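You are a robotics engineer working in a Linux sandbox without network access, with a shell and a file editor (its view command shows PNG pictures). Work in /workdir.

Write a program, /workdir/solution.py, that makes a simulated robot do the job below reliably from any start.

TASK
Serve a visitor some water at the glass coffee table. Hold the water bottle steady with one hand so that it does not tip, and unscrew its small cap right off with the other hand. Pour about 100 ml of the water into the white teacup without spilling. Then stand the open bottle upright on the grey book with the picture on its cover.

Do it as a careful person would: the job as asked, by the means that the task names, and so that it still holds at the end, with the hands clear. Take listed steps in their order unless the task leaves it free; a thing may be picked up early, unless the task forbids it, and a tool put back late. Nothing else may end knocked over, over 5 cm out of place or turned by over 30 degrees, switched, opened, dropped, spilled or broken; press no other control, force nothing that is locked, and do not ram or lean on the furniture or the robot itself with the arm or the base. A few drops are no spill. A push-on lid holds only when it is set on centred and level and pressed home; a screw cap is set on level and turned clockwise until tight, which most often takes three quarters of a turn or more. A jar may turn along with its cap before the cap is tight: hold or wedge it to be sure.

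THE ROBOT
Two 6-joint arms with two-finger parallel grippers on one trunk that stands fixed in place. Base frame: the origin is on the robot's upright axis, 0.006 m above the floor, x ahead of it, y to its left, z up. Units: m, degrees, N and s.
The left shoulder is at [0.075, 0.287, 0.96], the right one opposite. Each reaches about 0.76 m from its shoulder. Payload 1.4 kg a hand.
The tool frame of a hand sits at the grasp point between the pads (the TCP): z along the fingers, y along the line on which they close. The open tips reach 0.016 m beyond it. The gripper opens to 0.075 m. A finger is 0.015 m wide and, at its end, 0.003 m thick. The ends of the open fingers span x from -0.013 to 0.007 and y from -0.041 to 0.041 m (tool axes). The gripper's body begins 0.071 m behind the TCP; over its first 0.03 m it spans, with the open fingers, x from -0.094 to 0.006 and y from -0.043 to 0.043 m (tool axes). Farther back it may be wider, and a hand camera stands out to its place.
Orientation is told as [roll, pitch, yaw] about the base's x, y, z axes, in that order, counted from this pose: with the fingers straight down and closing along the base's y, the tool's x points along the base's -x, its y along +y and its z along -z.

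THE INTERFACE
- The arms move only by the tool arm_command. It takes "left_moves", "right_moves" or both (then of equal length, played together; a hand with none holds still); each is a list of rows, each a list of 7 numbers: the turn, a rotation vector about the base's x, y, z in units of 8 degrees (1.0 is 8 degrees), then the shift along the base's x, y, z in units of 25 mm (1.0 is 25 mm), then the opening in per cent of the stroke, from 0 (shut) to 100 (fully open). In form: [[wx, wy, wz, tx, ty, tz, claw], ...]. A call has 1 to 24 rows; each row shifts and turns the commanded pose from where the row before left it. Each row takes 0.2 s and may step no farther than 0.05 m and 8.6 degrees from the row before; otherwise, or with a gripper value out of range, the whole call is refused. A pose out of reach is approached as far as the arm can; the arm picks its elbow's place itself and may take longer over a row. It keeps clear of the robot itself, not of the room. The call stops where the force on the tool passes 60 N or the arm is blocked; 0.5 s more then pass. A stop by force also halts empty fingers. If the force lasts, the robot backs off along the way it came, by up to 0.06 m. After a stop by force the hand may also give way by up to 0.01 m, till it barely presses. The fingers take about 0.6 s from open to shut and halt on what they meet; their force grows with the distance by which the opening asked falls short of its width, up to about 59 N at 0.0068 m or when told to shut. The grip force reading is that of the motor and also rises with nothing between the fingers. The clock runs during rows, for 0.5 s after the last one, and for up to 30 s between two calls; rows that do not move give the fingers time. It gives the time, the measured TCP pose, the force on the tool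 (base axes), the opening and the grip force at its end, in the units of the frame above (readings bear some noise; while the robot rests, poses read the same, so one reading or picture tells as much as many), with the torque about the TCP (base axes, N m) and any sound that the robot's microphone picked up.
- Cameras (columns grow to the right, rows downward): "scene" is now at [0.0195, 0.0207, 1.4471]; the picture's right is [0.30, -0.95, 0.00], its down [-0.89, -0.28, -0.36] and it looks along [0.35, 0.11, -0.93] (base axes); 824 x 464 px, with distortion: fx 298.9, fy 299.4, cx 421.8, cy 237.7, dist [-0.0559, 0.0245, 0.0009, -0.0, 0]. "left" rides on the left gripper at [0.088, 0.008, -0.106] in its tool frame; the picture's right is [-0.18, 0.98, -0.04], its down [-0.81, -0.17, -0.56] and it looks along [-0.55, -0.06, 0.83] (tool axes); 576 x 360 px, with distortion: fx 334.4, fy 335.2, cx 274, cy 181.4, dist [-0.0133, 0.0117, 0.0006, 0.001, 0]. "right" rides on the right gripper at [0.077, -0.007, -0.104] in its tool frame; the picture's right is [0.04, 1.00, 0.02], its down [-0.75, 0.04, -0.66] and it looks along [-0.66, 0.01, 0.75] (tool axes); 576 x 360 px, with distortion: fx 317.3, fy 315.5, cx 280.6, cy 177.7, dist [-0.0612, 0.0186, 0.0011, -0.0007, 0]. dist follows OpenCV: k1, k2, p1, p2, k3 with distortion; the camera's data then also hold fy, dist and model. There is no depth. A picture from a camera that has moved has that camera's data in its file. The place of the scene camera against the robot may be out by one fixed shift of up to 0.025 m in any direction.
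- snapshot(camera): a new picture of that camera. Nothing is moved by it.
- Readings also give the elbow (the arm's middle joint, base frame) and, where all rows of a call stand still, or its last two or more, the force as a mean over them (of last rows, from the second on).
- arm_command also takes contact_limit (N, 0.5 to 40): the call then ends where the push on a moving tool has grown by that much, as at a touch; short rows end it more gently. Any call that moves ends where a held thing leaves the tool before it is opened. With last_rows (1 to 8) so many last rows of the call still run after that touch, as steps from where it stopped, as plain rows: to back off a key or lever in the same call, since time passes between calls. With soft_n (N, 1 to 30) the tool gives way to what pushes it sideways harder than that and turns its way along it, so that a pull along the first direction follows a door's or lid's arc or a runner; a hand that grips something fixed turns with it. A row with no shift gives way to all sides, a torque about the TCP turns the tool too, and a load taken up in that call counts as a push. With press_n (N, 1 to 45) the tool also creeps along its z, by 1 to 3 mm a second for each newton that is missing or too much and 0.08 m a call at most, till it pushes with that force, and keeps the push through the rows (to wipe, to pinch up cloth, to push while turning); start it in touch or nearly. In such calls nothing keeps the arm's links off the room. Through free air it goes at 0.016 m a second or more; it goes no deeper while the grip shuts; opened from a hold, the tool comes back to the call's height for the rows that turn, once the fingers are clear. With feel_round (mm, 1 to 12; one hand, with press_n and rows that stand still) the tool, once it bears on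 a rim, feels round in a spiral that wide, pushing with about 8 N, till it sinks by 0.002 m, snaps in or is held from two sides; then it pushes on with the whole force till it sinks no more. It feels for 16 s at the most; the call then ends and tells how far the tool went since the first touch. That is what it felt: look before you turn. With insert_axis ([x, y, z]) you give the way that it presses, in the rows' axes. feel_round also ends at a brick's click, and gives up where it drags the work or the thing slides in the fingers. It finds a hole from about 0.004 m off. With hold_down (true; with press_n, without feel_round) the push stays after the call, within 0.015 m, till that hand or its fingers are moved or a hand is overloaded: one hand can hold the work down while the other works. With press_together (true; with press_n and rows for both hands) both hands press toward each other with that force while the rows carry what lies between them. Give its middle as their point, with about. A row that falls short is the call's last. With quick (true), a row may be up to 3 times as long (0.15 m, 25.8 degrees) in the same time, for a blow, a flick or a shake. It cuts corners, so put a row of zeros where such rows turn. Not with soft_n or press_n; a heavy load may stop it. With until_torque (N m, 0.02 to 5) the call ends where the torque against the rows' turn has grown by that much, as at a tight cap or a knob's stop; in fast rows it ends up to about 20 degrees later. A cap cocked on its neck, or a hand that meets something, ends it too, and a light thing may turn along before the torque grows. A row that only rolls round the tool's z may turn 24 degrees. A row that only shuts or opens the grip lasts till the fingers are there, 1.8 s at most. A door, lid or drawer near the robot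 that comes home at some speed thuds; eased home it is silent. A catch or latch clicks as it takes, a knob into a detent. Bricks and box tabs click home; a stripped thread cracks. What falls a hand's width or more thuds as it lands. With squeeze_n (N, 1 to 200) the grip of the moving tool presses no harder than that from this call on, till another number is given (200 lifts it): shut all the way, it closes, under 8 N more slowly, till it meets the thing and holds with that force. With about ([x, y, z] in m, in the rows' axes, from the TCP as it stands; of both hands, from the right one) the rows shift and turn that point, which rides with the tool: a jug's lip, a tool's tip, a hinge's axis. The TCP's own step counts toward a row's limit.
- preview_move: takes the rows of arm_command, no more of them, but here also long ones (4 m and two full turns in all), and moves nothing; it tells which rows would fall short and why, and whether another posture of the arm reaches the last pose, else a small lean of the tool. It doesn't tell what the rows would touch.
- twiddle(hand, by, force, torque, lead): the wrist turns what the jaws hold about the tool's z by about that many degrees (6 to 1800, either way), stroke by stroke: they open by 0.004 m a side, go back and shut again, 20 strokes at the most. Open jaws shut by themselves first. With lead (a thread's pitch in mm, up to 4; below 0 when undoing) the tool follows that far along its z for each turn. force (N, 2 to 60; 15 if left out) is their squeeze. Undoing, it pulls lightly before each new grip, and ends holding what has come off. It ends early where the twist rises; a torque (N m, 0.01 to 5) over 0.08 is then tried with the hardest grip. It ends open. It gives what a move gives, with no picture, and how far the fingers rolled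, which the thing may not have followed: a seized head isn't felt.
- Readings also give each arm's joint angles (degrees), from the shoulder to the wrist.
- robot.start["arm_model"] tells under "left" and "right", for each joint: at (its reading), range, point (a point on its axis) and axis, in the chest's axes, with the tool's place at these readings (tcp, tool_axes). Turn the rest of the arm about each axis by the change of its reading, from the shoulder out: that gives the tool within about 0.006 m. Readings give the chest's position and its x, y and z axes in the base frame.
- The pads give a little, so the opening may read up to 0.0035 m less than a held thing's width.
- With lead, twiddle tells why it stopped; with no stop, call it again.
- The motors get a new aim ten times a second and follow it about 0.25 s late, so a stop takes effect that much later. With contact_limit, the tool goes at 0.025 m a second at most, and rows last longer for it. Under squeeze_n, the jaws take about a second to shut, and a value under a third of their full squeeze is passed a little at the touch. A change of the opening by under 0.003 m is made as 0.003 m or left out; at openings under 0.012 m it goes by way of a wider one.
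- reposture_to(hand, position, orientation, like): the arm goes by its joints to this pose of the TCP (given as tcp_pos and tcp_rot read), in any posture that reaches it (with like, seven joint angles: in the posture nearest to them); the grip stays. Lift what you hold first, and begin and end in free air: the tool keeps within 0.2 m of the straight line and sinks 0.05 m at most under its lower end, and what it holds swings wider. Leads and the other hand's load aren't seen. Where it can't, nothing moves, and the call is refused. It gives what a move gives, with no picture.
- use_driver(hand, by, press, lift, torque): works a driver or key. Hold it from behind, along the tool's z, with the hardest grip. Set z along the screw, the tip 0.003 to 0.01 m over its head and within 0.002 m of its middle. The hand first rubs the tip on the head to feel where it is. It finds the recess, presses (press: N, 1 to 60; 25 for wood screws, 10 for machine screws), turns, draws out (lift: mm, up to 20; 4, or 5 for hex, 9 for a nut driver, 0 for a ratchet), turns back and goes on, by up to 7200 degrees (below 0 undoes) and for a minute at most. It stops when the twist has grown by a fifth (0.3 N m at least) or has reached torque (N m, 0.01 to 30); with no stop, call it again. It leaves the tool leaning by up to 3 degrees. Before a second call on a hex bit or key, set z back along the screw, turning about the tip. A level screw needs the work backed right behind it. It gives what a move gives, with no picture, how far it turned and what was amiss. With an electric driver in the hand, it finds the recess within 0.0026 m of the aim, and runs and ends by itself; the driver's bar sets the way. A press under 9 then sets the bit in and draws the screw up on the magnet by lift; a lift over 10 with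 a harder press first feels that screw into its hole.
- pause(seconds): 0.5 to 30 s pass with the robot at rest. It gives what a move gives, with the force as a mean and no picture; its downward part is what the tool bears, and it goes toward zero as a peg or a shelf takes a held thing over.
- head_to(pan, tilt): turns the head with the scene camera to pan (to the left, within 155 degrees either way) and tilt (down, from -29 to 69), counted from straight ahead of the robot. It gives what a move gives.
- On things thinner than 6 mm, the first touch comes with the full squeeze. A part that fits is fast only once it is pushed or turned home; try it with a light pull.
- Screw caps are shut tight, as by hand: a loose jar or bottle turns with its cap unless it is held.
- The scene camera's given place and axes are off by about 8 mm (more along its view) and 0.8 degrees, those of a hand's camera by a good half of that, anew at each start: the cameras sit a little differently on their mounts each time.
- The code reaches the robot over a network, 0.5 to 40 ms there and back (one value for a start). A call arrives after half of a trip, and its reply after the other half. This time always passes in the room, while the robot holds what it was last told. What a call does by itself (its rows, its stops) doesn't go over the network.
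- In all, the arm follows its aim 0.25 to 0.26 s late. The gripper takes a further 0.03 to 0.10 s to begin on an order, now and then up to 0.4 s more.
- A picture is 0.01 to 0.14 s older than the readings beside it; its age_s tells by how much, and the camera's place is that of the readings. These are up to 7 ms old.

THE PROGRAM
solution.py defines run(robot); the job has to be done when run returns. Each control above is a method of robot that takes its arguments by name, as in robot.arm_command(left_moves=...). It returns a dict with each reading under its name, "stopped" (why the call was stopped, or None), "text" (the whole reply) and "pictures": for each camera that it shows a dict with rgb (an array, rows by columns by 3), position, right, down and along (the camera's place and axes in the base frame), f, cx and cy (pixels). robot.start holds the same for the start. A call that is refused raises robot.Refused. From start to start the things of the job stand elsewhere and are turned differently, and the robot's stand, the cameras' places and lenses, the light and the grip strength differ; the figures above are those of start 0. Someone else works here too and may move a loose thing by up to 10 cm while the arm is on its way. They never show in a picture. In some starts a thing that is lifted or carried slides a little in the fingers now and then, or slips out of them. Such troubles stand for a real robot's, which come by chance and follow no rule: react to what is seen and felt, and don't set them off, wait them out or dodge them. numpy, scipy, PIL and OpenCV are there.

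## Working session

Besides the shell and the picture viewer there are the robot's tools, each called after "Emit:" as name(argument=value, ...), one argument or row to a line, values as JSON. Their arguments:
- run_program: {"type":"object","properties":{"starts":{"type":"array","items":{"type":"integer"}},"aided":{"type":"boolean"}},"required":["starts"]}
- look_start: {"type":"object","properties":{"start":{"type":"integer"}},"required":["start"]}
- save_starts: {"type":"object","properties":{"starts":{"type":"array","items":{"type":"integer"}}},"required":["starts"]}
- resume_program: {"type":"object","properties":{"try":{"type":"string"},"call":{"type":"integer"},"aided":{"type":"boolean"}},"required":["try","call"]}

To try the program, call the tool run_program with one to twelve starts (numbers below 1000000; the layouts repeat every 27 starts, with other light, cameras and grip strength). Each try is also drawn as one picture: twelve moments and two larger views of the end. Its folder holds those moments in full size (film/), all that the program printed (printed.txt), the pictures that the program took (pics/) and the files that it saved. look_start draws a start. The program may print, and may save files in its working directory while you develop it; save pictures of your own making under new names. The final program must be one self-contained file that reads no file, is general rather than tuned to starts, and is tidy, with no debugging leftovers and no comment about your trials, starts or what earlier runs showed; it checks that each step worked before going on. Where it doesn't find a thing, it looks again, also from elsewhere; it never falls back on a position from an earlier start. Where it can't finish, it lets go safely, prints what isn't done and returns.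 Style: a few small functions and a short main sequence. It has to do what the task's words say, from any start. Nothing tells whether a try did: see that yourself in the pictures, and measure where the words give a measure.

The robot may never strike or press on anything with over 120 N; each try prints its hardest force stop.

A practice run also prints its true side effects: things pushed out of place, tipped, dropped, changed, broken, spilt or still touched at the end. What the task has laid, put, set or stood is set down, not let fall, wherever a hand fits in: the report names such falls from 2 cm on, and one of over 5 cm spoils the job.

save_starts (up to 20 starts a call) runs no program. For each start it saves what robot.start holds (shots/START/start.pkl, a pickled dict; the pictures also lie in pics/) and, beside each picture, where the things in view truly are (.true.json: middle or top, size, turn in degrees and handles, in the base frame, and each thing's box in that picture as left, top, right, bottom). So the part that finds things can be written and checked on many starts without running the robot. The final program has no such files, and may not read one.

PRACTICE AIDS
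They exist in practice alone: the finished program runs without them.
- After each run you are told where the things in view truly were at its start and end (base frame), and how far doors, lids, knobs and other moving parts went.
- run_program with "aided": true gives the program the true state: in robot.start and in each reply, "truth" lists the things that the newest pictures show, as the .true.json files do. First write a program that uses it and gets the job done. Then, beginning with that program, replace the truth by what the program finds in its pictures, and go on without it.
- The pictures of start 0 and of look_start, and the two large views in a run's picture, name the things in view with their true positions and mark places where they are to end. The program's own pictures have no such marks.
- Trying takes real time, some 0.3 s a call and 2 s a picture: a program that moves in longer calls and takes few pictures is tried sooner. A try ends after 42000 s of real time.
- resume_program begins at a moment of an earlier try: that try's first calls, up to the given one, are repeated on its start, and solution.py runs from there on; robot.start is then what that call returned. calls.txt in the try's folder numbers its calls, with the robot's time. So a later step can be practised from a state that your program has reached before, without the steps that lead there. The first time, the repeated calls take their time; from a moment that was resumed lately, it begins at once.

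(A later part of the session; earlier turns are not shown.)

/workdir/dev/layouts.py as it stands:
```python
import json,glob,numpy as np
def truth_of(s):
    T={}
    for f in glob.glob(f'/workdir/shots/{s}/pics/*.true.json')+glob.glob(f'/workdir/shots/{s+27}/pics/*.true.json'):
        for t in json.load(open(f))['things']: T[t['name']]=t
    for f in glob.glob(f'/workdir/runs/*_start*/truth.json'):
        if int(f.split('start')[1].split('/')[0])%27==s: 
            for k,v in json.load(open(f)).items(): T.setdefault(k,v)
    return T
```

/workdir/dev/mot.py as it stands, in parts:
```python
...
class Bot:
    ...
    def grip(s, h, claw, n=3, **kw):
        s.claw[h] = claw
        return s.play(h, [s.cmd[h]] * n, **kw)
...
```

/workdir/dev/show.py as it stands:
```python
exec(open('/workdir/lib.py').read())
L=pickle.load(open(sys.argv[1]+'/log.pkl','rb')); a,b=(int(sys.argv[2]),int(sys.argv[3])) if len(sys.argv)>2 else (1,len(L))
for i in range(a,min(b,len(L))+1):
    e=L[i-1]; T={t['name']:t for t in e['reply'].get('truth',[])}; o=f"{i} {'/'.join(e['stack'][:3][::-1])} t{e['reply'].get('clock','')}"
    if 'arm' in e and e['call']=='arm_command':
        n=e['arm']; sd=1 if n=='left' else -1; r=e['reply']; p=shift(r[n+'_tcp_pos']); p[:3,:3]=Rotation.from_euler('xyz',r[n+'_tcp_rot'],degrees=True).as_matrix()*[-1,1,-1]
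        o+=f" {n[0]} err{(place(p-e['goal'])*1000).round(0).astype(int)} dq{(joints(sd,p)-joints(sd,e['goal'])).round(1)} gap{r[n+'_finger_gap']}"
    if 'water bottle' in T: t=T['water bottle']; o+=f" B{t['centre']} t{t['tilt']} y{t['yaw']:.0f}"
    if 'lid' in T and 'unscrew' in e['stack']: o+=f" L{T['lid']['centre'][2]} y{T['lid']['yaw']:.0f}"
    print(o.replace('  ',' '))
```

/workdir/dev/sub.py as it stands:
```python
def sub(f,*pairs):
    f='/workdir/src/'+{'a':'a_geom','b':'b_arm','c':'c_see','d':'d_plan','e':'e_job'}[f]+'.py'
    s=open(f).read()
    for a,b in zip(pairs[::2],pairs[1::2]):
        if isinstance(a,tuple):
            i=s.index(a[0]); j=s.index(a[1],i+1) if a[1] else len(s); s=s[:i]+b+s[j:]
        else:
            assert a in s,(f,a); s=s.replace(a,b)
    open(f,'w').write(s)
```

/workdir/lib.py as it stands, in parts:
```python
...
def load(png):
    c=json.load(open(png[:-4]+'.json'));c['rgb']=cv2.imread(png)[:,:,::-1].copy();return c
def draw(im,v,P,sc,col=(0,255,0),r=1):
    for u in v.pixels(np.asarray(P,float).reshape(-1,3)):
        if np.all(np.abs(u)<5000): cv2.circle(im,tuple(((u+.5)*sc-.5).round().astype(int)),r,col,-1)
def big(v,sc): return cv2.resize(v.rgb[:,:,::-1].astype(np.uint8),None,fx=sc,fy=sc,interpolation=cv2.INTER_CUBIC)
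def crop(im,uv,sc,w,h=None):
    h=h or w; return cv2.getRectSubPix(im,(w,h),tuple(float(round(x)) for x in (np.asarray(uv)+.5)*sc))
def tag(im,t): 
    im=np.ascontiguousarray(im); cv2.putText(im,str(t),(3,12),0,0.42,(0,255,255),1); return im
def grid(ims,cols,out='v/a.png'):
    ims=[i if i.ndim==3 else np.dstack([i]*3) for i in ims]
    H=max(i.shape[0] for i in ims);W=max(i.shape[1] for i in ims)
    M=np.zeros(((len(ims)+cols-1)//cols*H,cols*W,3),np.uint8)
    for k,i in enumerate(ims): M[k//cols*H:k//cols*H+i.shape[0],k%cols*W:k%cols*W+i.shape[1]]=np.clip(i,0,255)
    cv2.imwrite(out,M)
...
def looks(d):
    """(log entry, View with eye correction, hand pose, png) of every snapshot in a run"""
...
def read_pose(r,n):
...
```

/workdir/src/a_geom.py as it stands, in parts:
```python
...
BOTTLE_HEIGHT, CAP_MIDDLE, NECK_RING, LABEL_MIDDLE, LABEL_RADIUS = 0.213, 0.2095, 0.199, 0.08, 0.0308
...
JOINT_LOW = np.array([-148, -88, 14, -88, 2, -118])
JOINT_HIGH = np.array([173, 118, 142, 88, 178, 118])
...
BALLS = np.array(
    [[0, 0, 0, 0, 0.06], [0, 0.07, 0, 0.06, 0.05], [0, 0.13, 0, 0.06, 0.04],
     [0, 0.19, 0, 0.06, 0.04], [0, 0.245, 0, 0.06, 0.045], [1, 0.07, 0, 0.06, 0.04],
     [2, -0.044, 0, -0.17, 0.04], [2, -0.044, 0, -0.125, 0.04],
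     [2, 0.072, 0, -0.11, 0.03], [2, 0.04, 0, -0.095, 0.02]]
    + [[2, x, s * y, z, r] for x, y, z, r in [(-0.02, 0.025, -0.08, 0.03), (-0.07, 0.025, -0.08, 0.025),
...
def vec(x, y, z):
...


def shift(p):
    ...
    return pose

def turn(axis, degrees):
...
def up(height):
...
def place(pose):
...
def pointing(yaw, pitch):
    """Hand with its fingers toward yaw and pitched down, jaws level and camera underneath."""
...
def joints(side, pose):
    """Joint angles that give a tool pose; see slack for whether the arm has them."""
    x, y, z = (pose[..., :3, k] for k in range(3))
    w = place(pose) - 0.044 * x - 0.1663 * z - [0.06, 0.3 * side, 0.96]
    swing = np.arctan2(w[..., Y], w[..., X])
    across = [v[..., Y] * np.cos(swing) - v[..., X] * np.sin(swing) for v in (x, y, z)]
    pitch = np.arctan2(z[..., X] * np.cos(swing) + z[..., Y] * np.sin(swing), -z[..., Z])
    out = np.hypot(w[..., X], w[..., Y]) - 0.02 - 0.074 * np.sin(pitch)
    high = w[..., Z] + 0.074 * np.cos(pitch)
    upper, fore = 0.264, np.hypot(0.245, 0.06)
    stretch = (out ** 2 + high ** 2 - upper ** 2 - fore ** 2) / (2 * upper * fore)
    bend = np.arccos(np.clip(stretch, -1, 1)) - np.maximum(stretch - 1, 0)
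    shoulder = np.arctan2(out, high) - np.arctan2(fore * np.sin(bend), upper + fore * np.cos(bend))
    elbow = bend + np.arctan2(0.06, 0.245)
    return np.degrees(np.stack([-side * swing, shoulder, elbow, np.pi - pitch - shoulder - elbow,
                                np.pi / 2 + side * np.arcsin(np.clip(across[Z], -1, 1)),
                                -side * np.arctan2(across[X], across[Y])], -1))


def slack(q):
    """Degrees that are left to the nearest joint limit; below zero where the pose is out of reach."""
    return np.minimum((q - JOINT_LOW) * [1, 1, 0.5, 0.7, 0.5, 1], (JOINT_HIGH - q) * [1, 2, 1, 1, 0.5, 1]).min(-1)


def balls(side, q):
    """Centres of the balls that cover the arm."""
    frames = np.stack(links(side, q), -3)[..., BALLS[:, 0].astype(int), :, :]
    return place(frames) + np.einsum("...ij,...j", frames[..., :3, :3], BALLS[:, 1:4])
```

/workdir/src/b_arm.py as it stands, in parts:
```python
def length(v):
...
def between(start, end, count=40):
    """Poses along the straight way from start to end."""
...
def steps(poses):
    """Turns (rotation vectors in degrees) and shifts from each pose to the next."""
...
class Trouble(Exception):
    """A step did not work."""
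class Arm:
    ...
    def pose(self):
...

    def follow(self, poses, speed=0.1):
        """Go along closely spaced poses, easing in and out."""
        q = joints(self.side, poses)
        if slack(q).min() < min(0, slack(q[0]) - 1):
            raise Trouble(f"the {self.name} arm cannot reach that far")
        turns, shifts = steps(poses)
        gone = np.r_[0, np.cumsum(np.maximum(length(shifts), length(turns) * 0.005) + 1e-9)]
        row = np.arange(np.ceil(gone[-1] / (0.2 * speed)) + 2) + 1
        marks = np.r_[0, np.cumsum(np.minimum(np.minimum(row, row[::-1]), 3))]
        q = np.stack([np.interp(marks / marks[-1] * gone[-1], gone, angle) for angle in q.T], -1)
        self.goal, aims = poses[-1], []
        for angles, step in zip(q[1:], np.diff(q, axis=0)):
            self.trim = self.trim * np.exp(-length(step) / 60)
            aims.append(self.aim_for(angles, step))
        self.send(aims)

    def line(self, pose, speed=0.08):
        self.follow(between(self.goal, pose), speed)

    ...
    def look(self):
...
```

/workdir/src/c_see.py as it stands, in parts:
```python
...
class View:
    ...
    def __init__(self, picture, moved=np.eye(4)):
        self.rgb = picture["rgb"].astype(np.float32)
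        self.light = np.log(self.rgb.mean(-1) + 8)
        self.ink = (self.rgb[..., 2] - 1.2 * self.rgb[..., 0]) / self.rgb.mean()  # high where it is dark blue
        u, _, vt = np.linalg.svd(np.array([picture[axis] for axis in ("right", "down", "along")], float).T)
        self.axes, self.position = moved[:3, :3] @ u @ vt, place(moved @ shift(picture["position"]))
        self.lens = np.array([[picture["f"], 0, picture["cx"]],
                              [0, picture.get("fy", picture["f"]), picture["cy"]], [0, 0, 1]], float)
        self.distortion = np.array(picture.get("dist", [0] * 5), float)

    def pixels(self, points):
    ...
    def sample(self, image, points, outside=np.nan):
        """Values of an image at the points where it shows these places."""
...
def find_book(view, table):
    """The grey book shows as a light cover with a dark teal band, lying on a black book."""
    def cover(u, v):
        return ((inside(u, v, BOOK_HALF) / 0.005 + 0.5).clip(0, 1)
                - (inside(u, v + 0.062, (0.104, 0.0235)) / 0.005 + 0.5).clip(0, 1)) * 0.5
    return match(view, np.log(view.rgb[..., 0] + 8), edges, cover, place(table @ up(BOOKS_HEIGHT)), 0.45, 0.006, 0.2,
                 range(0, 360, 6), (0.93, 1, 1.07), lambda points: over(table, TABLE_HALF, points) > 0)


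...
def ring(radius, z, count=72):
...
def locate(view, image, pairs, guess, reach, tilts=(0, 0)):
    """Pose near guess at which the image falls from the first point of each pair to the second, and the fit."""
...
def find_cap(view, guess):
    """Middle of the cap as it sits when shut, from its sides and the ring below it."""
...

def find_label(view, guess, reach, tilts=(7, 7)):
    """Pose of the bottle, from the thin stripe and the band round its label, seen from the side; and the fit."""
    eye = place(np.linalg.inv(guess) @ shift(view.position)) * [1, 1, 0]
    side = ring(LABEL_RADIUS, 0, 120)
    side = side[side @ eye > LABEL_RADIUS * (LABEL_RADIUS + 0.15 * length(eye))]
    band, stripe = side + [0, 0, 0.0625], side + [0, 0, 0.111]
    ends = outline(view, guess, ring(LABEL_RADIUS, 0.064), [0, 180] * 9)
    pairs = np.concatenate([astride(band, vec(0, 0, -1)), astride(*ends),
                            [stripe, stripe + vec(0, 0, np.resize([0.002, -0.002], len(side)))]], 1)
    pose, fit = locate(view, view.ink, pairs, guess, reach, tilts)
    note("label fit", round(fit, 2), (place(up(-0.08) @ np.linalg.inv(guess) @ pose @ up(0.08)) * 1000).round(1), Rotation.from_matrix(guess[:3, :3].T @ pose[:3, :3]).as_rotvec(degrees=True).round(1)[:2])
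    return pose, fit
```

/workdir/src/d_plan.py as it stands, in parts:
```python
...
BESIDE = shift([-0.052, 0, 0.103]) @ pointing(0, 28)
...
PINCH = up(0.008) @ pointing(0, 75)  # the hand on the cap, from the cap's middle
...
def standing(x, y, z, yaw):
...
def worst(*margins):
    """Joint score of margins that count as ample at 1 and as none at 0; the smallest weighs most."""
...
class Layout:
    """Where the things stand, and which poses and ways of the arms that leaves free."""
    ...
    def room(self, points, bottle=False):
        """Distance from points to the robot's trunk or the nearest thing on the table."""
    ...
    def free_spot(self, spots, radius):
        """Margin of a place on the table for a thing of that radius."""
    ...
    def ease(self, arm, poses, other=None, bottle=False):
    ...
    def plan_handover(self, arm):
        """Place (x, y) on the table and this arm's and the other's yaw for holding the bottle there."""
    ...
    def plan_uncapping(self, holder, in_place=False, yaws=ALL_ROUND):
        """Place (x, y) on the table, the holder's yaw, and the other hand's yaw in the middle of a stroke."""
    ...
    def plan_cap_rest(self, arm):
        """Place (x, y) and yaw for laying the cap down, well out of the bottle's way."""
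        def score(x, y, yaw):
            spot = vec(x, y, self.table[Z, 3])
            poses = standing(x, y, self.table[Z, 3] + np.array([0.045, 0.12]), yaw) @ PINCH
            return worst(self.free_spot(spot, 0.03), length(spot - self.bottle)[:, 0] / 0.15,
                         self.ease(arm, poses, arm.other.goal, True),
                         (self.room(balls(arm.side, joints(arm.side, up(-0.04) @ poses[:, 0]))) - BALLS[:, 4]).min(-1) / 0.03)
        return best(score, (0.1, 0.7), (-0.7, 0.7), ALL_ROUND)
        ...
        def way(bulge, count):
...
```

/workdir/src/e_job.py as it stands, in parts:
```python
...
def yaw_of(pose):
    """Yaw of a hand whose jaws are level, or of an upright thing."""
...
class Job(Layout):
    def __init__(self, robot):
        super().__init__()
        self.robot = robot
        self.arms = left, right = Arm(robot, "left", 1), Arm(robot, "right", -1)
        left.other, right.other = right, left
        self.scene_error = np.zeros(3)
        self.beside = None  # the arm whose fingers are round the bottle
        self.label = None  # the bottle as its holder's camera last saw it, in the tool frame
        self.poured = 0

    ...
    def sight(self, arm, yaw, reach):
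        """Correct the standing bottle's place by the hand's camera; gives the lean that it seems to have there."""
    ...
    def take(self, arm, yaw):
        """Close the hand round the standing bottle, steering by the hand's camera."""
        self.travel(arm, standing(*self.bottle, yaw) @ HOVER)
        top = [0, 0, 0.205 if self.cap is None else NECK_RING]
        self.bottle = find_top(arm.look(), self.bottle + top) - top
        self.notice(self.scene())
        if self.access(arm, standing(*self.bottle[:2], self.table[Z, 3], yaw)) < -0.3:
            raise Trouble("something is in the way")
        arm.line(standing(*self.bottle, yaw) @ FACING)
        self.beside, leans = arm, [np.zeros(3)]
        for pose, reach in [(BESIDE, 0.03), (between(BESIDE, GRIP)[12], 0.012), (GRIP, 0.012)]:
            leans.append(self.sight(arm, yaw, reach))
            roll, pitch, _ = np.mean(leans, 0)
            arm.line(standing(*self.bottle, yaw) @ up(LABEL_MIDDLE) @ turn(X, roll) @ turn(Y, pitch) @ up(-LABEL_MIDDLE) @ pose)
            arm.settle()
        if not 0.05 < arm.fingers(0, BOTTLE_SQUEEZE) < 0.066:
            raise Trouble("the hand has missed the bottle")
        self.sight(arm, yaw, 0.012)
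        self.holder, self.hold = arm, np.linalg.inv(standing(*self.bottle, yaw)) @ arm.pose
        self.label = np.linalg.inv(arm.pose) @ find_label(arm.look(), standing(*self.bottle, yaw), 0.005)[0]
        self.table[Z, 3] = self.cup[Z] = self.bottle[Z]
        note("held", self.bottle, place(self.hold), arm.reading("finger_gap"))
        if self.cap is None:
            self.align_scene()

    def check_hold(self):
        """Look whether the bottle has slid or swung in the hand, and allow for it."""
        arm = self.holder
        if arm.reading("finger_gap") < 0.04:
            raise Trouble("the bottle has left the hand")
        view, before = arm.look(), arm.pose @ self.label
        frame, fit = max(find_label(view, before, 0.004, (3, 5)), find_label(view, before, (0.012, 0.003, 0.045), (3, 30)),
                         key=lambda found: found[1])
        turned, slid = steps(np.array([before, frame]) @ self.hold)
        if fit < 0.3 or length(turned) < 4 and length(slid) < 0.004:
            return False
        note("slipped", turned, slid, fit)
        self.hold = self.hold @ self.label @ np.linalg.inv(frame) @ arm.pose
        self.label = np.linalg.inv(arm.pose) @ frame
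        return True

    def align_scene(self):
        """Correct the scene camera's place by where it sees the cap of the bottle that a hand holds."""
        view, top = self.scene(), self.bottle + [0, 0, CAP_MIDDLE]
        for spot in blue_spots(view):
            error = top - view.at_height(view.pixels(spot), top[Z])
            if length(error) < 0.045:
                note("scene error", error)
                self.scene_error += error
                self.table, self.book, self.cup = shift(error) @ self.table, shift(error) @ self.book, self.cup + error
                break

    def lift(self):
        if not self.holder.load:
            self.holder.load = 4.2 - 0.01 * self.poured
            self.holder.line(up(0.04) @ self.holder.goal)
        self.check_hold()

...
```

View /workdir/v/a.png

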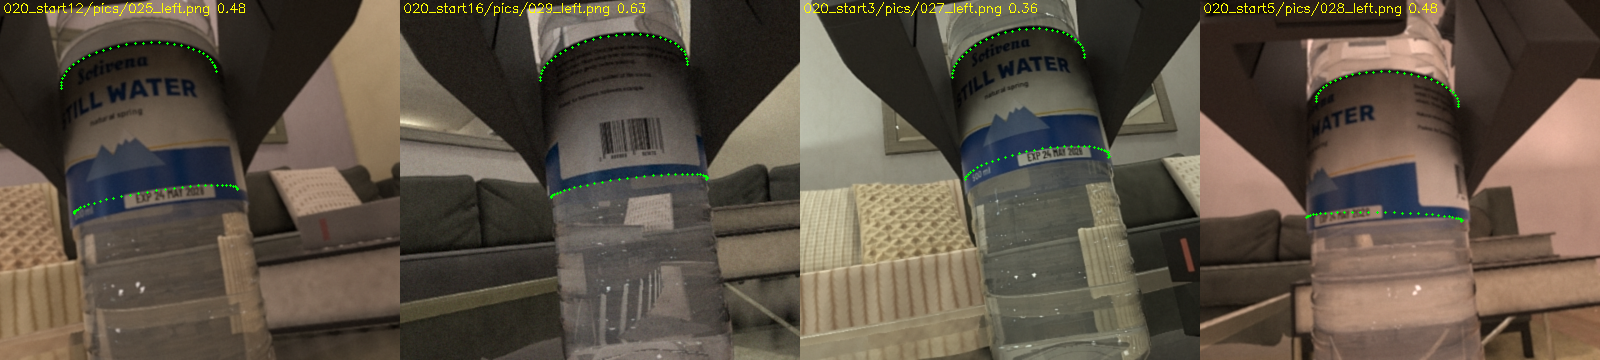

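```bash
cd /workdir && python - <<'EOF'
exec(open('dev/sub.py').read())
sub('a',("    return np.minimum((q - JOINT_LOW)","\n\n\ndef balls"),"""    low, high = q - JOINT_LOW, JOINT_HIGH - q
    low[..., 2] *= abs(low[..., 2]) / 100  # the last degrees of a stretched elbow add little reach
    return np.minimum(low * [1, 1, 1, 0.7, 0.5, 1], high * [1, 2, 1, 1, 0.5, 1]).min(-1)""",
 "- np.maximum(stretch - 1, 0)","- np.sqrt(2 * np.maximum(stretch - 1, 0))")
sub('b',"def follow(self, poses, speed=0.1):\n        \"\"\"Go along closely spaced poses, easing in and out.","def follow(self, poses, speed=0.1, weight=0):\n        \"\"\"Go along closely spaced poses, easing in and out, and take up a weight on the way.",
 "            self.trim = self.trim * np.exp(-length(step) / 60)\n","            self.trim = self.trim * np.exp(-length(step) / 60)\n            self.load += weight / len(row)\n",
 "def line(self, pose, speed=0.08):\n        self.follow(between(self.goal, pose), speed)","def line(self, pose, speed=0.08, weight=0):\n        self.follow(between(self.goal, pose), speed, weight)")
sub('c',"    return pose, fit\n","""    if fit < 0.42:
        raise Trouble("the bottle does not stand where it should")
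    return pose


def label_marks(view, pose):
    \"\"\"Pairs of light and dark points, spread over the print on the bottle's label, by which to know it again.\"\"\"
    random = np.random.default_rng(0)
    spots = np.mgrid[130:231:20, 67:106:7.5].reshape(2, -1, 1) + random.uniform(-1, 1, (2, 36, 200)) * [[[10]], [[3.5]]]
    angles, heights = np.stack([spots, spots + random.uniform(-1, 1, spots.shape) * [[[6]], [[3]]]], 1)
    pairs = place(turn(Z, angles) @ shift(vec(LABEL_RADIUS, 0, heights / 1000)))
    light, dark = view.sample(view.red, place(pose @ shift(pairs)), 0)
    contrast = light - dark
    return pairs[:, contrast >= np.maximum(np.sort(contrast)[:, -8:-7], np.quantile(contrast, 0.9))]
""","seen from the side; and the fit.","seen from the side.","def find_label(view, guess, reach, tilts=(7, 7)):","def find_label(view, guess, reach):","guess, reach, tilts)\n    note","guess, reach, (7, 7))\n    note",
 "        self.light = np.log(self.rgb.mean(-1) + 8)\n","        self.light, self.red = np.log(self.rgb.mean(-1) + 8), np.log(self.rgb[..., 0] + 8)\n","np.log(view.rgb[..., 0] + 8)","view.red")
sub('d',"""                         self.ease(arm, poses, arm.other.goal, True),
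                         (self.room(balls(arm.side, joints(arm.side, up(-0.04) @ poses[:, 0]))) - BALLS[:, 4]).min(-1) / 0.03)""",
"""                         self.ease(arm, poses, arm.other.goal, True), slack(lowest) / 13,
                         (self.room(balls(arm.side, lowest)) - BALLS[:, 4]).min(-1) / 0.03)""",
"            return worst(self.free_spot(spot, 0.03)","            lowest = joints(arm.side, up(-0.055) @ poses[:, 0])\n            return worst(self.free_spot(spot, 0.03)")
sub('e',("        self.sight(arm, yaw, 0.012)\n","        self.table[Z, 3] = self.cup"),"""        self.bottle -= arm.pose[:3, Y] * (arm.pose[:3, Y] @ (self.bottle + [0, 0, LABEL_MIDDLE] - place(arm.pose)))
        self.holder, self.hold = arm, np.linalg.inv(standing(*self.bottle, yaw)) @ arm.pose
        self.marks = label_marks(arm.look(), standing(*self.bottle, yaw))
""",
 ("        view, before = arm.look()","    def align_scene"),"""        view, before = arm.look(), arm.pose @ np.linalg.inv(self.hold)
        frame, fit = max(locate(view, view.red, self.marks, before, 0.003, (2, 4)),
                         locate(view, view.red, self.marks, before, (0.012, 0.003, 0.045), (2, 28)), key=lambda found: found[1])
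        turned, slid = map(length, steps(np.array([before, frame]) @ self.hold))
        note("hold", round(fit, 2), turned.round(1), (slid * 1000).round(1))
        if fit < 0.2 or turned < 3 and slid < 0.003:
            return False
        self.hold = np.linalg.inv(frame) @ arm.pose
        note("slipped", place(self.hold), np.degrees(np.arcsin(-self.hold[Z, Z])))
        return True

""","self.label = None  # the bottle as its holder's camera last saw it, in the tool frame","self.marks = None  # the print on the label, as the holder's camera first saw it",
"""            self.holder.load = 4.2 - 0.01 * self.poured
""","""            self.holder.line(self.holder.goal, weight=4.2 - 0.01 * self.poured)
""")
EOF
cat > t8.py <<'EOF'
exec(open('lib.py').read())
class A: pass
L,R=A(),A(); L.side,R.side,L.other,R.other,L.name,R.name=1,-1,R,L,'L','R'
D=pickle.load(open('dev/layouts.pkl','rb'))
h,p=float(sys.argv[1]),float(sys.argv[2])
GRIP=up(h)@pointing(0,p); BESIDE=shift([-0.052,0,h+0.023])@pointing(0,p+6)
out={}
for s in range(27):
    w=Layout(); w.__dict__.update({k:v for k,v in D[s].items() if k!='hold'})
    out[s]=[w.plan_handover(L)[1]]+[f(a)[1] for f in (w.plan_grip,w.plan_uncapping,w.plan_pour,w.plan_book) for a in (L,R)]
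    for a in (L,R):
        x,y,yaw,_=w.plan_uncapping(a)[0]; b=w.bottle; w.bottle=vec(x,y,b[2]); a.goal=standing(*w.bottle,yaw)@GRIP; out[s].append(w.plan_cap_rest(a.other)[1]); w.bottle=b
pickle.dump(out,open(f'/tmp/pl_{h}_{p}.pkl','wb'))
EOF
python t8.py 0.08 22 & python t8.py 0.08 28; wait; python - <<'EOF'
import pickle,numpy as np
P=[pickle.load(open(f'/tmp/pl_{k}.pkl','rb')) for k in ('0.08_22.0','0.08_28.0')]
print('hand grip(L R) uncap pour book caprest')
for s in range(27): print(s,' | '.join(' '.join(f'{max(x,-.9)*10:.0f}' for x in p[s]) for p in P))
EOF
cat > t6.py <<'EOF'
exec(open('lib.py').read())
def note(*a): pass
ims=[]
for d in sys.argv[1:]:
    row=[]
    for e in [e for e in looks(d) if 'unscrew' in e['stack']][1:5]:
        v=e['view']; v2=big(v,1.5); im=(255*(v2/255.)**0.6).astype(np.uint8)
        try:
            c=find_cap(v,e['loc']['cap']); draw(im,v,c+ring(0.0155,0.0065,24),1.5); draw(im,v,c+ring(0.0157,-0.0125,24),1.5); t=(place(np.linalg.inv(e['pose']@np.linalg.inv(PINCH))@shift(c))*1e3).round(1)
        except Trouble: t='none'
        g=e['gap']/2
        draw(im,v,place(e['pose']@shift([[x,y,z] for y in (g,-g) for x,z in [(0,0),(0.003,0.016)]])),1.5,(0,0,255),2)
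        row.append(tag(crop(im,v.pixels(place(e['pose']@up(0.018))),1.5,300,260)[::-1,::-1],e['png'][14:-10]+str(t)))
    ims+=row+[row[0]*0]*(4-len(row))
grid(ims,4)
EOF
python t6.py runs/020_start16 runs/020_start5; python dev/show.py runs/020_start16 30 64 | cut -c1-150 | grep -v "look\|settle"
```

```text
hand grip(L R) uncap pour book caprest
0 10 10 1 10 10 9 -9 -9 7 10 9 | 11 10 4 8 8 8 -9 -9 9 11 10
1 8 10 -2 7 7 11 -9 6 10 10 5 | 9 10 6 5 4 11 -9 6 10 10 5
2 2 -9 -9 2 1 11 11 -9 5 11 -3 | 3 -9 -9 2 0 11 11 -9 5 11 -3
3 8 10 -9 8 7 10 -9 7 10 11 10 | 10 10 -9 6 5 10 -9 7 10 11 10
4 8 5 -9 6 8 11 7 -9 10 6 9 | 10 10 -9 6 7 11 5 -9 10 5 9
5 10 10 9 10 10 11 -9 1 7 10 10 | 11 10 10 8 8 11 -9 1 9 9 9
6 2 6 -9 2 1 10 -9 10 10 7 10 | 3 8 -9 2 2 10 -9 10 10 7 10
7 9 -1 7 7 6 11 10 -9 10 10 5 | 10 3 10 3 5 11 7 -9 10 10 5
8 9 -3 10 7 9 11 10 -9 10 10 2 | 10 4 10 4 7 11 7 -9 10 8 2
9 5 3 9 5 6 11 11 -9 10 10 4 | 7 6 10 3 6 11 10 -9 10 8 4
10 10 10 -9 8 8 11 -0 -9 10 6 7 | 11 10 -9 7 8 11 -9 -9 10 10 9
11 10 10 -9 9 9 11 -9 5 10 7 10 | 10 10 -5 7 7 11 -9 5 10 7 10
12 10 10 -9 10 9 10 -9 -9 10 9 10 | 11 10 -0 8 7 10 -9 -9 10 9 10
13 8 10 -9 4 7 10 -9 6 10 7 8 | 10 10 -2 3 4 10 -9 6 10 7 9
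14 10 -9 6 9 9 11 11 -9 10 11 2 | 10 -9 10 7 7 11 11 -9 10 11 -0
15 10 -9 2 8 10 11 -9 -9 10 6 6 | 11 -9 8 6 7 11 -9 -9 10 6 6
16 10 4 10 7 10 11 -9 -9 10 10 -1 | 11 10 10 5 8 11 -9 -9 10 9 -2
17 3 -9 10 4 7 -9 10 8 10 11 2 | 5 -0 10 5 6 -9 10 10 10 11 2
18 10 -9 10 9 8 11 -9 -9 10 9 5 | 11 -9 10 6 7 10 -9 -9 10 10 5
19 10 9 4 10 10 11 -9 0 10 11 9 | 10 10 6 7 8 11 -9 -1 10 11 8
20 10 10 2 10 10 11 -9 -9 10 7 7 | 11 10 10 7 7 11 -9 -9 10 7 7
21 10 -2 -9 8 10 11 -9 -9 10 10 3 | 11 5 -9 7 8 11 -9 -9 10 10 3
22 10 3 10 10 9 11 11 -7 10 11 10 | 11 10 10 8 7 11 8 -8 10 11 10
23 4 -9 10 2 4 11 11 -9 10 11 -2 | 7 -9 10 4 3 11 11 -9 10 11 -2
24 10 -9 5 8 8 4 -9 -9 10 7 3 | 11 -9 7 6 6 -9 -9 -9 10 7 3
25 10 -9 7 10 10 11 11 -9 10 11 4 | 11 -9 10 7 7 10 11 -9 10 11 4
26 10 10 5 10 10 10 -9 -9 10 11 10 | 11 10 10 8 8 7 -9 -9 10 11 10
30 line/follow/send t59.2 r err[3 1 2] dq[-0.1 -0. -0.6 0.2 -0.  0.1] gap0.0531 B[0.488, -0.05, 0.51] t0 y112 L0.614 y112
32 line/follow/send t60.8 r err[2 0 1] dq[-0.1 0.2 -0.7 0.5 -0.1 -0.1] gap0.0531 B[0.488, -0.05, 0.51] t0 y112 L0.614 y112
33 unscrew/fingers/send t63.1 r err[3 1 1] dq[-0.1 0.2 -0.7 0.1 0.1 -0. ] gap0.0302 B[0.488, -0.05, 0.51] t0 y112 L0.614 y112
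34 unscrew/follow/send t67.6 r err[-6 -1 3] dq[ 0.1 -0.3 -0.1 1.6 -0.5 0.5] gap0.0302 B[0.489, -0.05, 0.51] t1 y112 L0.615 y-149
35 line/follow/send t68.9 r err[ -7 -3 -12] dq[ 0.  1.3 0.3 -0.6 -0.4 0.2] gap0.0302 B[0.489, -0.05, 0.51] t0 y112 L0.615 y-148
36 line/follow/send t70.2 r err[-5 -1 2] dq[-0. -0.1 -0.2 1.7 -0.5 0.2] gap0.0302 B[0.49, -0.049, 0.51] t1 y112 L0.615 y-148
37 unscrew/fingers/send t72.6 r err[-6 -1 3] dq[ 0.1 -0.2 -0.3 2. -0.6 0.2] gap0.0524 B[0.49, -0.05, 0.51] t1 y112 L0.615 y-148
38 unscrew/follow/send t76.5 r err[-3 -1 -4] dq[ 0.1 0.5 -0.  0.1 0.1 -0.2] gap0.0524 B[0.489, -0.05, 0.51] t1 y112 L0.615 y-148
40 line/follow/send t77.7 r err[1 0 1] dq[-0.1 0. -0.3 0.3 0.1 -0. ] gap0.0524 B[0.489, -0.05, 0.51] t0 y112 L0.615 y-148
41 unscrew/fingers/send t79.8 r err[1 0 1] dq[-0.1 0. -0.2 0.1 0.1 -0. ] gap0.03 B[0.489, -0.05, 0.51] t0 y112 L0.615 y-148
42 unscrew/follow/send t84.1 r err[-7 -2 2] dq[ 0.  0. -0.5 2.3 -0.7 0.4] gap0.03 B[0.491, -0.049, 0.511] t2 y113 L0.616 y-48
43 line/follow/send t85.5 r err[ -8 -3 -12] dq[ 0.  1.7 -0.5 0.3 -0.5 0.2] gap0.03 B[0.491, -0.049, 0.511] t1 y113 L0.616 y-48
44 line/follow/send t86.8 r err[-7 -2 2] dq[ 0. -0.1 -0.2 2.1 -0.6 0.2] gap0.03 B[0.491, -0.049, 0.511] t2 y113 L0.616 y-48
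45 unscrew/fingers/send t88.9 r err[-8 -1 3] dq[ 0.2 -0.3 0.  2. -0.7 0.3] gap0.0529 B[0.491, -0.049, 0.511] t1 y113 L0.616 y-48
46 unscrew/follow/send t92.8 r err[-2 -1 -4] dq[ 0.  0.6 -0.4 0.2 -0.1 -0.3] gap0.0529 B[0.491, -0.049, 0.511] t1 y113 L0.616 y-49
48 line/follow/send t94.0 r err[-3 -3 -6] dq[-0.1 0.5 0.4 -0.5 -0.1 -0.3] gap0.0529 B[0.49, -0.049, 0.511] t1 y113 L0.616 y-49
50 unscrew/fingers/send t97.1 r err[1 1 4] dq[ 0. -0.4 -0.  0.3 0.1 0.2] gap0.029 B[0.49, -0.049, 0.51] t0 y112 L0.616 y-48
51 unscrew/follow/send t101.4 r err[-9 -2 4] dq[ 0.1 -0.2 -0.6 3.1 -0.6 0.5] gap0.029 B[0.492, -0.049, 0.511] t2 y113 L0.617 y52
52 line/follow/send t102.7 r err[-9 -3 -7] dq[ 0.1 0.7 0.2 0.8 -0.4 0.1] gap0.029 B[0.492, -0.049, 0.511] t2 y113 L0.621 y52
53 line/follow/send t104.6 r err[-8 -2 5] dq[ 0.2 -0.4 -0.1 2.6 -0.5 0.2] gap0.029 B[0.492, -0.048, 0.511] t2 y114 L0.617 y52
54 unscrew/fingers/send t106.5 r err[-11 -2  5] dq[ 0.3 -0.6 -0.  3.1 -0.6 0.2] gap0.0531 B[0.492, -0.048, 0.511] t2 y113 L0.617 y52
55 unscrew/follow/send t110.4 r err[-4 -1 -5] dq[ 0.1 0.5 0.1 0.2 -0.1 -0.2] gap0.0531 B[0.492, -0.048, 0.511] t2 y113 L0.617 y50
57 line/follow/send t111.6 r err[2 1 1] dq[-0. -0.1 -0.2 -0. -0.2 -0.2] gap0.0531 B[0.492, -0.048, 0.511] t2 y113 L0.617 y50
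61 unscrew/fingers/send t115.9 r err[-2 -1 -2] dq[ 0.1 -0.1 0.8 -0.5 0.5 -0.2] gap0.0302 B[0.491, -0.048, 0.511] t1 y113 L0.617 y53
62 unscrew/follow/send t120.2 r err[-11 -4 -2] dq[ 0.  0.2 0.1 2.1 -0.7 0.9] gap0.0302 B[0.492, -0.047, 0.511] t2 y114 L0.618 y151
63 line/follow/send t121.5 r err[-7 -3 -7] dq[ 0.1 2.2 -2.9 2.8 -0.2 0.2] gap0.0302 B[0.492, -0.047, 0.511] t2 y114 L0.627 y152
64 line/follow/send t123.1 r err[-1 0 -6] dq[ 0.  1.6 -2.  1.1 -0.1 0.1] gap0.0302 B[0.492, -0.047, 0.511] t2 y114 L0.673 y152
```

View /workdir/v/a.png

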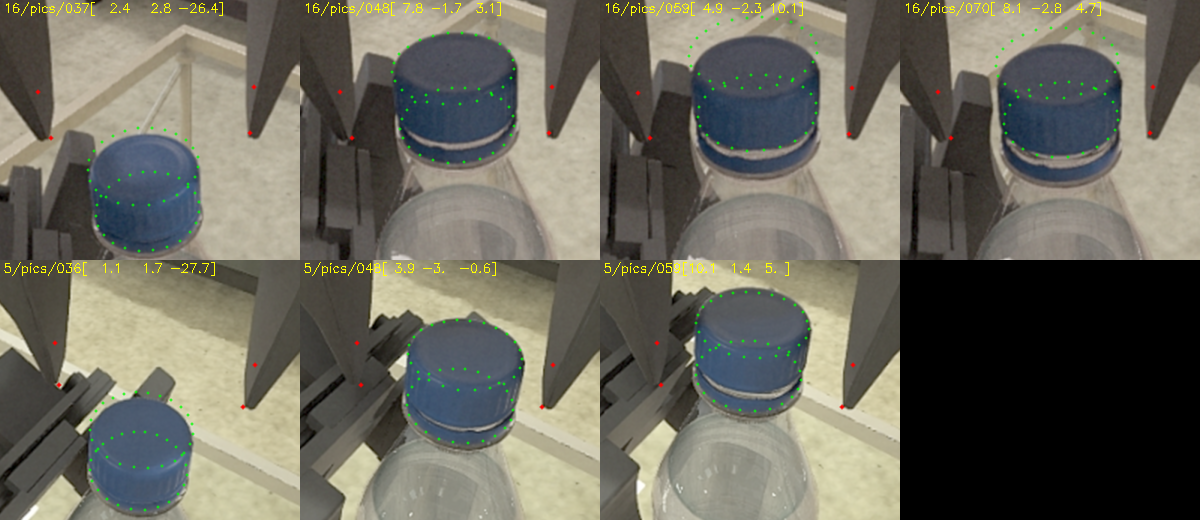

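```bash
cd /workdir && cat > dev/near.py <<'EOF'
exec(open('/workdir/lib.py').read())
N='elb f1 f2 f3 J4 J5m J6a J6b cam stalk bl bl bu bu fm fm tip tip'.split()
L=pickle.load(open(sys.argv[1]+'/log.pkl','rb'))
for i in map(int,sys.argv[2:]):
    r=L[i-1]['reply']; a,b=read_pose(r,'left'),read_pose(r,'right'); qa,qb=joints(1,a),joints(-1,b); A,B=balls(1,qa),balls(-1,qb)
    d=length(A[:,None]-B)-BALLS[:,4,None]-BALLS[:,4]
    print(i,qa.round(),qb.round(),yaw_of(a).round(),yaw_of(b).round(),[(N[k//18],N[k%18],round(d.flat[k]*1e3)) for k in np.argsort(d.ravel())[:7]],r['left_contact_force'],r['right_contact_force'],r['left_torque'],r['right_torque'])
EOF
python dev/near.py runs/020_start16 32 37 48 54; ls runs/020_start16/film; sed -n '50,56p' runs/020_start16/calls.txt | cut -c1-100
```

```text
32 [ 40. 113.  61. -61.  89.   1.] [31. 79. 61. 26. 88. -6.] -40.0 37.0 [('bu', 'tip', 4), ('J5m', 'fm', 25), ('bu', 'tip', 28), ('J6b', 'tip', 29), ('bu', 'fm', 31), ('J5m', 'bl', 38), ('J5m', 'tip', 39)] [-1.5, 0.8, 3.5] [-5.6, -4.7, 3.5] [-0.09, -0.02, 0.0] [0.02, -0.01, 0.04]
37 [ 40. 113.  61. -61.  89.   2.] [  31.   85.   46.   55.   75. -106.] -40.0 137.0 [('bu', 'tip', 19), ('bu', 'tip', 25), ('J5m', 'bu', 32), ('bu', 'fm', 39), ('J5m', 'bu', 39), ('bu', 'tip', 43), ('bu', 'fm', 43)] [-1.5, 0.1, 3.2] [-0.3, -0.6, 0.4] [-0.08, -0.11, 0.11] [-0.01, 0.0, 0.02]
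48 [ 40. 113.  61. -61.  89.   1.] [31. 80. 58. 27. 88. -6.] -40.0 37.0 [('bu', 'tip', 3), ('J5m', 'fm', 27), ('bu', 'tip', 28), ('J6b', 'tip', 30), ('bu', 'fm', 30), ('J5m', 'bl', 39), ('J5m', 'tip', 42)] [-0.7, 1.6, 3.1] [-0.6, 0.5, -2.6] [-0.09, -0.07, 0.04] [-0.01, -0.07, -0.01]
54 [ 40. 113.  61. -61.  89.   2.] [  31.   87.   40.   60.   75. -106.] -40.0 137.0 [('bu', 'tip', 26), ('bu', 'tip', 32), ('J5m', 'bu', 39), ('J5m', 'bu', 46), ('bu', 'fm', 47), ('bu', 'tip', 47), ('J5m', 'fm', 49)] [-0.1, -0.1, 1.8] [-4.7, -4.0, 1.1] [-0.05, -0.07, 0.1] [0.0, 0.04, 0.03]
00_0s.png
01_12s.png
02_31s.png
03_34s.png
04_44s.png
05_55s.png
06_68s.png
07_78s.png
08_93s.png
09_101s.png
10_120s.png
11_136s.png
50 97.1 s arm_command
51 101.4 s arm_command
52 102.7 s arm_command
53 104.6 s arm_command
54 106.5 s arm_command
55 110.4 s arm_command
56 110.4 s snapshot
```

```bash
cd /workdir && python - <<'EOF'
exec(open('lib.py').read())
for d,i in (('020_start16',51),('018_start12',34),('018_start12',39)):
    L=pickle.load(open('runs/'+d+'/log.pkl','rb')); print(L[i-1]['reply']['text'][:260].replace('\n',' | '))
EOF
python dev/near.py runs/018_start12 32 34 37 39; python dev/near.py runs/018_start16 36 37 48 58;  python dev/near.py runs/020_start5 34 43 54; python dev/near.py runs/020_start16 34 42 51 62
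```

```text
clock: 101.4 | left_tcp_pos: [0.4839, -0.0558, 0.4858] | left_tcp_rot: [-5.4, -67.2, -34.6] | left_contact_force: [1.7, -0.2, -0.3] | left_torque: [-0.18, 0.18, -0.03] | left_finger_gap: 0.0615 | left_grasp_force: 18.4 | left_joint angles: [39.6, 113.1, 0.0, 60.7, -61.1, 89
clock: 68.4 | left_tcp_pos: [0.4621, -0.0235, 0.5458] | left_tcp_rot: [4.6, -71.4, -100.4] | left_contact_force: [3.6, 0.8, -1.1] | left_torque: [-0.62, 0.26, -0.15] | left_finger_gap: 0.0572 | left_grasp_force: 38.1 | left_joint angles: [23.5, 99.7, 0.0, 65.2, -27.4, 25.6,
clock: 78.3 | left_tcp_pos: [0.466, -0.0219, 0.5448] | left_tcp_rot: [5.0, -70.8, -99.8] | left_contact_force: [3.3, 0.8, 0.0] | left_torque: [-0.04, 0.11, -0.07] | left_finger_gap: 0.0572 | left_grasp_force: 38.9 | left_joint angles: [23.4, 99.6, 0.0, 65.2, -27.9, 26.6, -4
32 [ 24. 100.  65. -27.  26. -46.] [35. 67. 72. 27. 94. 17.] -97.0 17.0 [('bu', 'tip', 4), ('bu', 'tip', 15), ('J6b', 'tip', 28), ('bu', 'fm', 29), ('bu', 'fm', 32), ('J6b', 'fm', 41), ('J5m', 'fm', 41)] [2.3, -1.0, 0.7] [-7.4, -6.2, 3.6] [0.19, -0.04, 0.05] [0.0, 0.07, 0.0]
34 [ 24. 100.  65. -27.  26. -46.] [35. 72. 65. 30. 94. 17.] -96.0 17.0 [('bu', 'tip', -5), ('bu', 'tip', 6), ('J6b', 'tip', 19), ('bu', 'fm', 19), ('bu', 'fm', 21), ('J6b', 'fm', 30), ('J5m', 'fm', 35)] [3.6, 0.8, -1.1] [-8.8, -7.1, 12.5] [-0.62, 0.26, -0.15] [0.23, 0.11, 0.07]
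37 [ 23. 100.  65. -28.  26. -46.] [35. 73. 64. 29. 93. 17.] -95.0 18.0 [('bu', 'tip', -7), ('bu', 'tip', 5), ('bu', 'fm', 17), ('J6b', 'tip', 19), ('bu', 'fm', 19), ('J6b', 'fm', 29), ('bl', 'tip', 34)] [5.3, 2.5, -1.9] [-7.1, -6.1, 31.1] [-1.58, 0.53, -0.41] [0.68, 0.38, 0.38]
39 [ 23. 100.  65. -28.  27. -46.] [ 35.  76.  56.  42.  74. -81.] -95.0 117.0 [('bu', 'tip', -5), ('bu', 'tip', 16), ('bu', 'fm', 16), ('J5m', 'fm', 22), ('bu', 'fm', 27), ('J6b', 'tip', 30), ('J5m', 'bu', 33)] [3.3, 0.8, 0.0] [2.8, 2.8, 5.9] [-0.04, 0.11, -0.07] [0.05, 0.03, -0.08]
36 [ 39. 110.  67. -66.  86.  -1.] [  31.   84.   48.   52.   75. -102.] -43.0 133.0 [('bu', 'tip', 8), ('bu', 'tip', 19), ('bu', 'fm', 20), ('J5m', 'bu', 22), ('bu', 'fm', 28), ('J5m', 'bu', 32), ('bu', 'tip', 33)] [-1.1, 1.3, 2.5] [0.3, 0.2, -0.4] [-0.07, -0.08, 0.08] [-0.02, 0.0, 0.03]
37 [ 39. 110.  66. -66.  86.  -1.] [30. 79. 62. 26. 90. -3.] -43.0 33.0 [('bu', 'tip', -13), ('bu', 'fm', 6), ('bu', 'tip', 9), ('J6b', 'tip', 21), ('bu', 'fm', 23), ('bl', 'tip', 27), ('J6b', 'fm', 29)] [-2.2, 1.3, 3.1] [-0.7, -1.6, -1.7] [-0.22, -0.18, 0.01] [0.07, 0.02, 0.1]
48 [ 39. 110.  66. -66.  86.  -1.] [30. 79. 61. 27. 90. -2.] -43.0 33.0 [('bu', 'tip', -14), ('bu', 'fm', 8), ('bu', 'tip', 13), ('J6b', 'tip', 22), ('bu', 'fm', 28), ('bl', 'tip', 29), ('J6b', 'fm', 32)] [-1.3, 1.1, 2.3] [1.0, -1.3, 0.1] [-0.2, -0.08, -0.01] [0.1, -0.03, 0.06]
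58 [ 39. 110.  66. -66.  86.  -1.] [  31.   83.   49.   53.   74. -102.] -43.0 133.0 [('bu', 'tip', 7), ('bu', 'tip', 17), ('J5m', 'bu', 26), ('bu', 'fm', 26), ('bu', 'fm', 32), ('bu', 'tip', 33), ('J5m', 'bu', 35)] [-1.3, 0.8, 1.3] [0.4, 0.4, 0.7] [-0.11, -0.04, 0.09] [-0.01, 0.02, 0.0]
34 [ 24. 113.  43. -11.  29. -47.] [ 36.  78.  59.  41.  76. -80.] -95.0 116.0 [('bu', 'tip', 15), ('J5m', 'fm', 32), ('bu', 'tip', 33), ('bu', 'tip', 36), ('J6b', 'tip', 37), ('f3', 'bu', 40), ('bu', 'fm', 41)] [-0.8, 0.8, 2.9] [-5.9, -3.2, 4.0] [-0.2, 0.61, 0.0] [0.05, -0.57, -0.1]
43 [ 24. 113.  43. -12.  29. -46.] [ 36.  79.  57.  41.  75. -80.] -95.0 116.0 [('bu', 'tip', 12), ('J5m', 'fm', 33), ('bu', 'tip', 34), ('bu', 'tip', 35), ('bu', 'fm', 38), ('J6b', 'tip', 39), ('J5m', 'tip', 44)] [3.0, -1.3, 0.3] [-3.4, -1.2, 0.5] [0.02, 0.66, 0.1] [-0.01, -0.5, -0.11]
54 [ 24. 113.  43. -12.  29. -48.] [ 36.  79.  57.  43.  75. -80.] -95.0 116.0 [('bu', 'tip', 14), ('J5m', 'fm', 33), ('bu', 'tip', 34), ('bu', 'tip', 38), ('J6b', 'tip', 38), ('bu', 'fm', 40), ('J5m', 'tip', 42)] [0.0, 1.0, 1.4] [-7.6, -5.1, 5.3] [0.07, 0.09, 0.06] [-0.01, -0.03, -0.05]
34 [ 40. 113.  61. -61.  89.   2.] [  31.   85.   46.   55.   75. -106.] -40.0 136.0 [('bu', 'tip', 19), ('bu', 'tip', 26), ('J5m', 'bu', 31), ('bu', 'fm', 39), ('J5m', 'bu', 39), ('bu', 'tip', 43), ('bu', 'fm', 44)] [0.3, 0.0, 2.4] [0.6, 1.5, 1.1] [-0.09, 0.3, -0.04] [0.08, -0.1, -0.03]
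42 [ 40. 113.  61. -61.  89.   2.] [  31.   87.   41.   58.   75. -106.] -39.0 136.0 [('bu', 'tip', 19), ('bu', 'tip', 27), ('J5m', 'bu', 32), ('bu', 'fm', 38), ('J5m', 'bu', 41), ('bu', 'tip', 42), ('bu', 'fm', 44)] [-1.4, 0.7, 4.2] [-11.1, -4.8, 5.1] [-0.03, 0.16, 0.08] [0.05, -0.02, -0.08]
51 [ 40. 113.  61. -61.  89.   2.] [  31.   87.   40.   60.   75. -106.] -40.0 136.0 [('bu', 'tip', 25), ('bu', 'tip', 32), ('J5m', 'bu', 38), ('bu', 'fm', 46), ('bu', 'tip', 46), ('J5m', 'bu', 47), ('J5m', 'fm', 50)] [1.7, -0.2, -0.3] [-10.3, -6.1, 5.3] [-0.18, 0.18, -0.03] [0.07, -0.02, -0.1]
62 [ 40. 113.  61. -61.  89.   2.] [  31.   89.   36.   61.   75. -106.] -40.0 136.0 [('bu', 'tip', 22), ('bu', 'tip', 30), ('J5m', 'bu', 35), ('bu', 'fm', 41), ('bu', 'tip', 44), ('J5m', 'bu', 44), ('bu', 'fm', 47)] [0.9, -1.0, 1.2] [0.2, 1.2, 0.7] [-0.05, 0.19, -0.06] [0.09, -0.03, -0.05]
```

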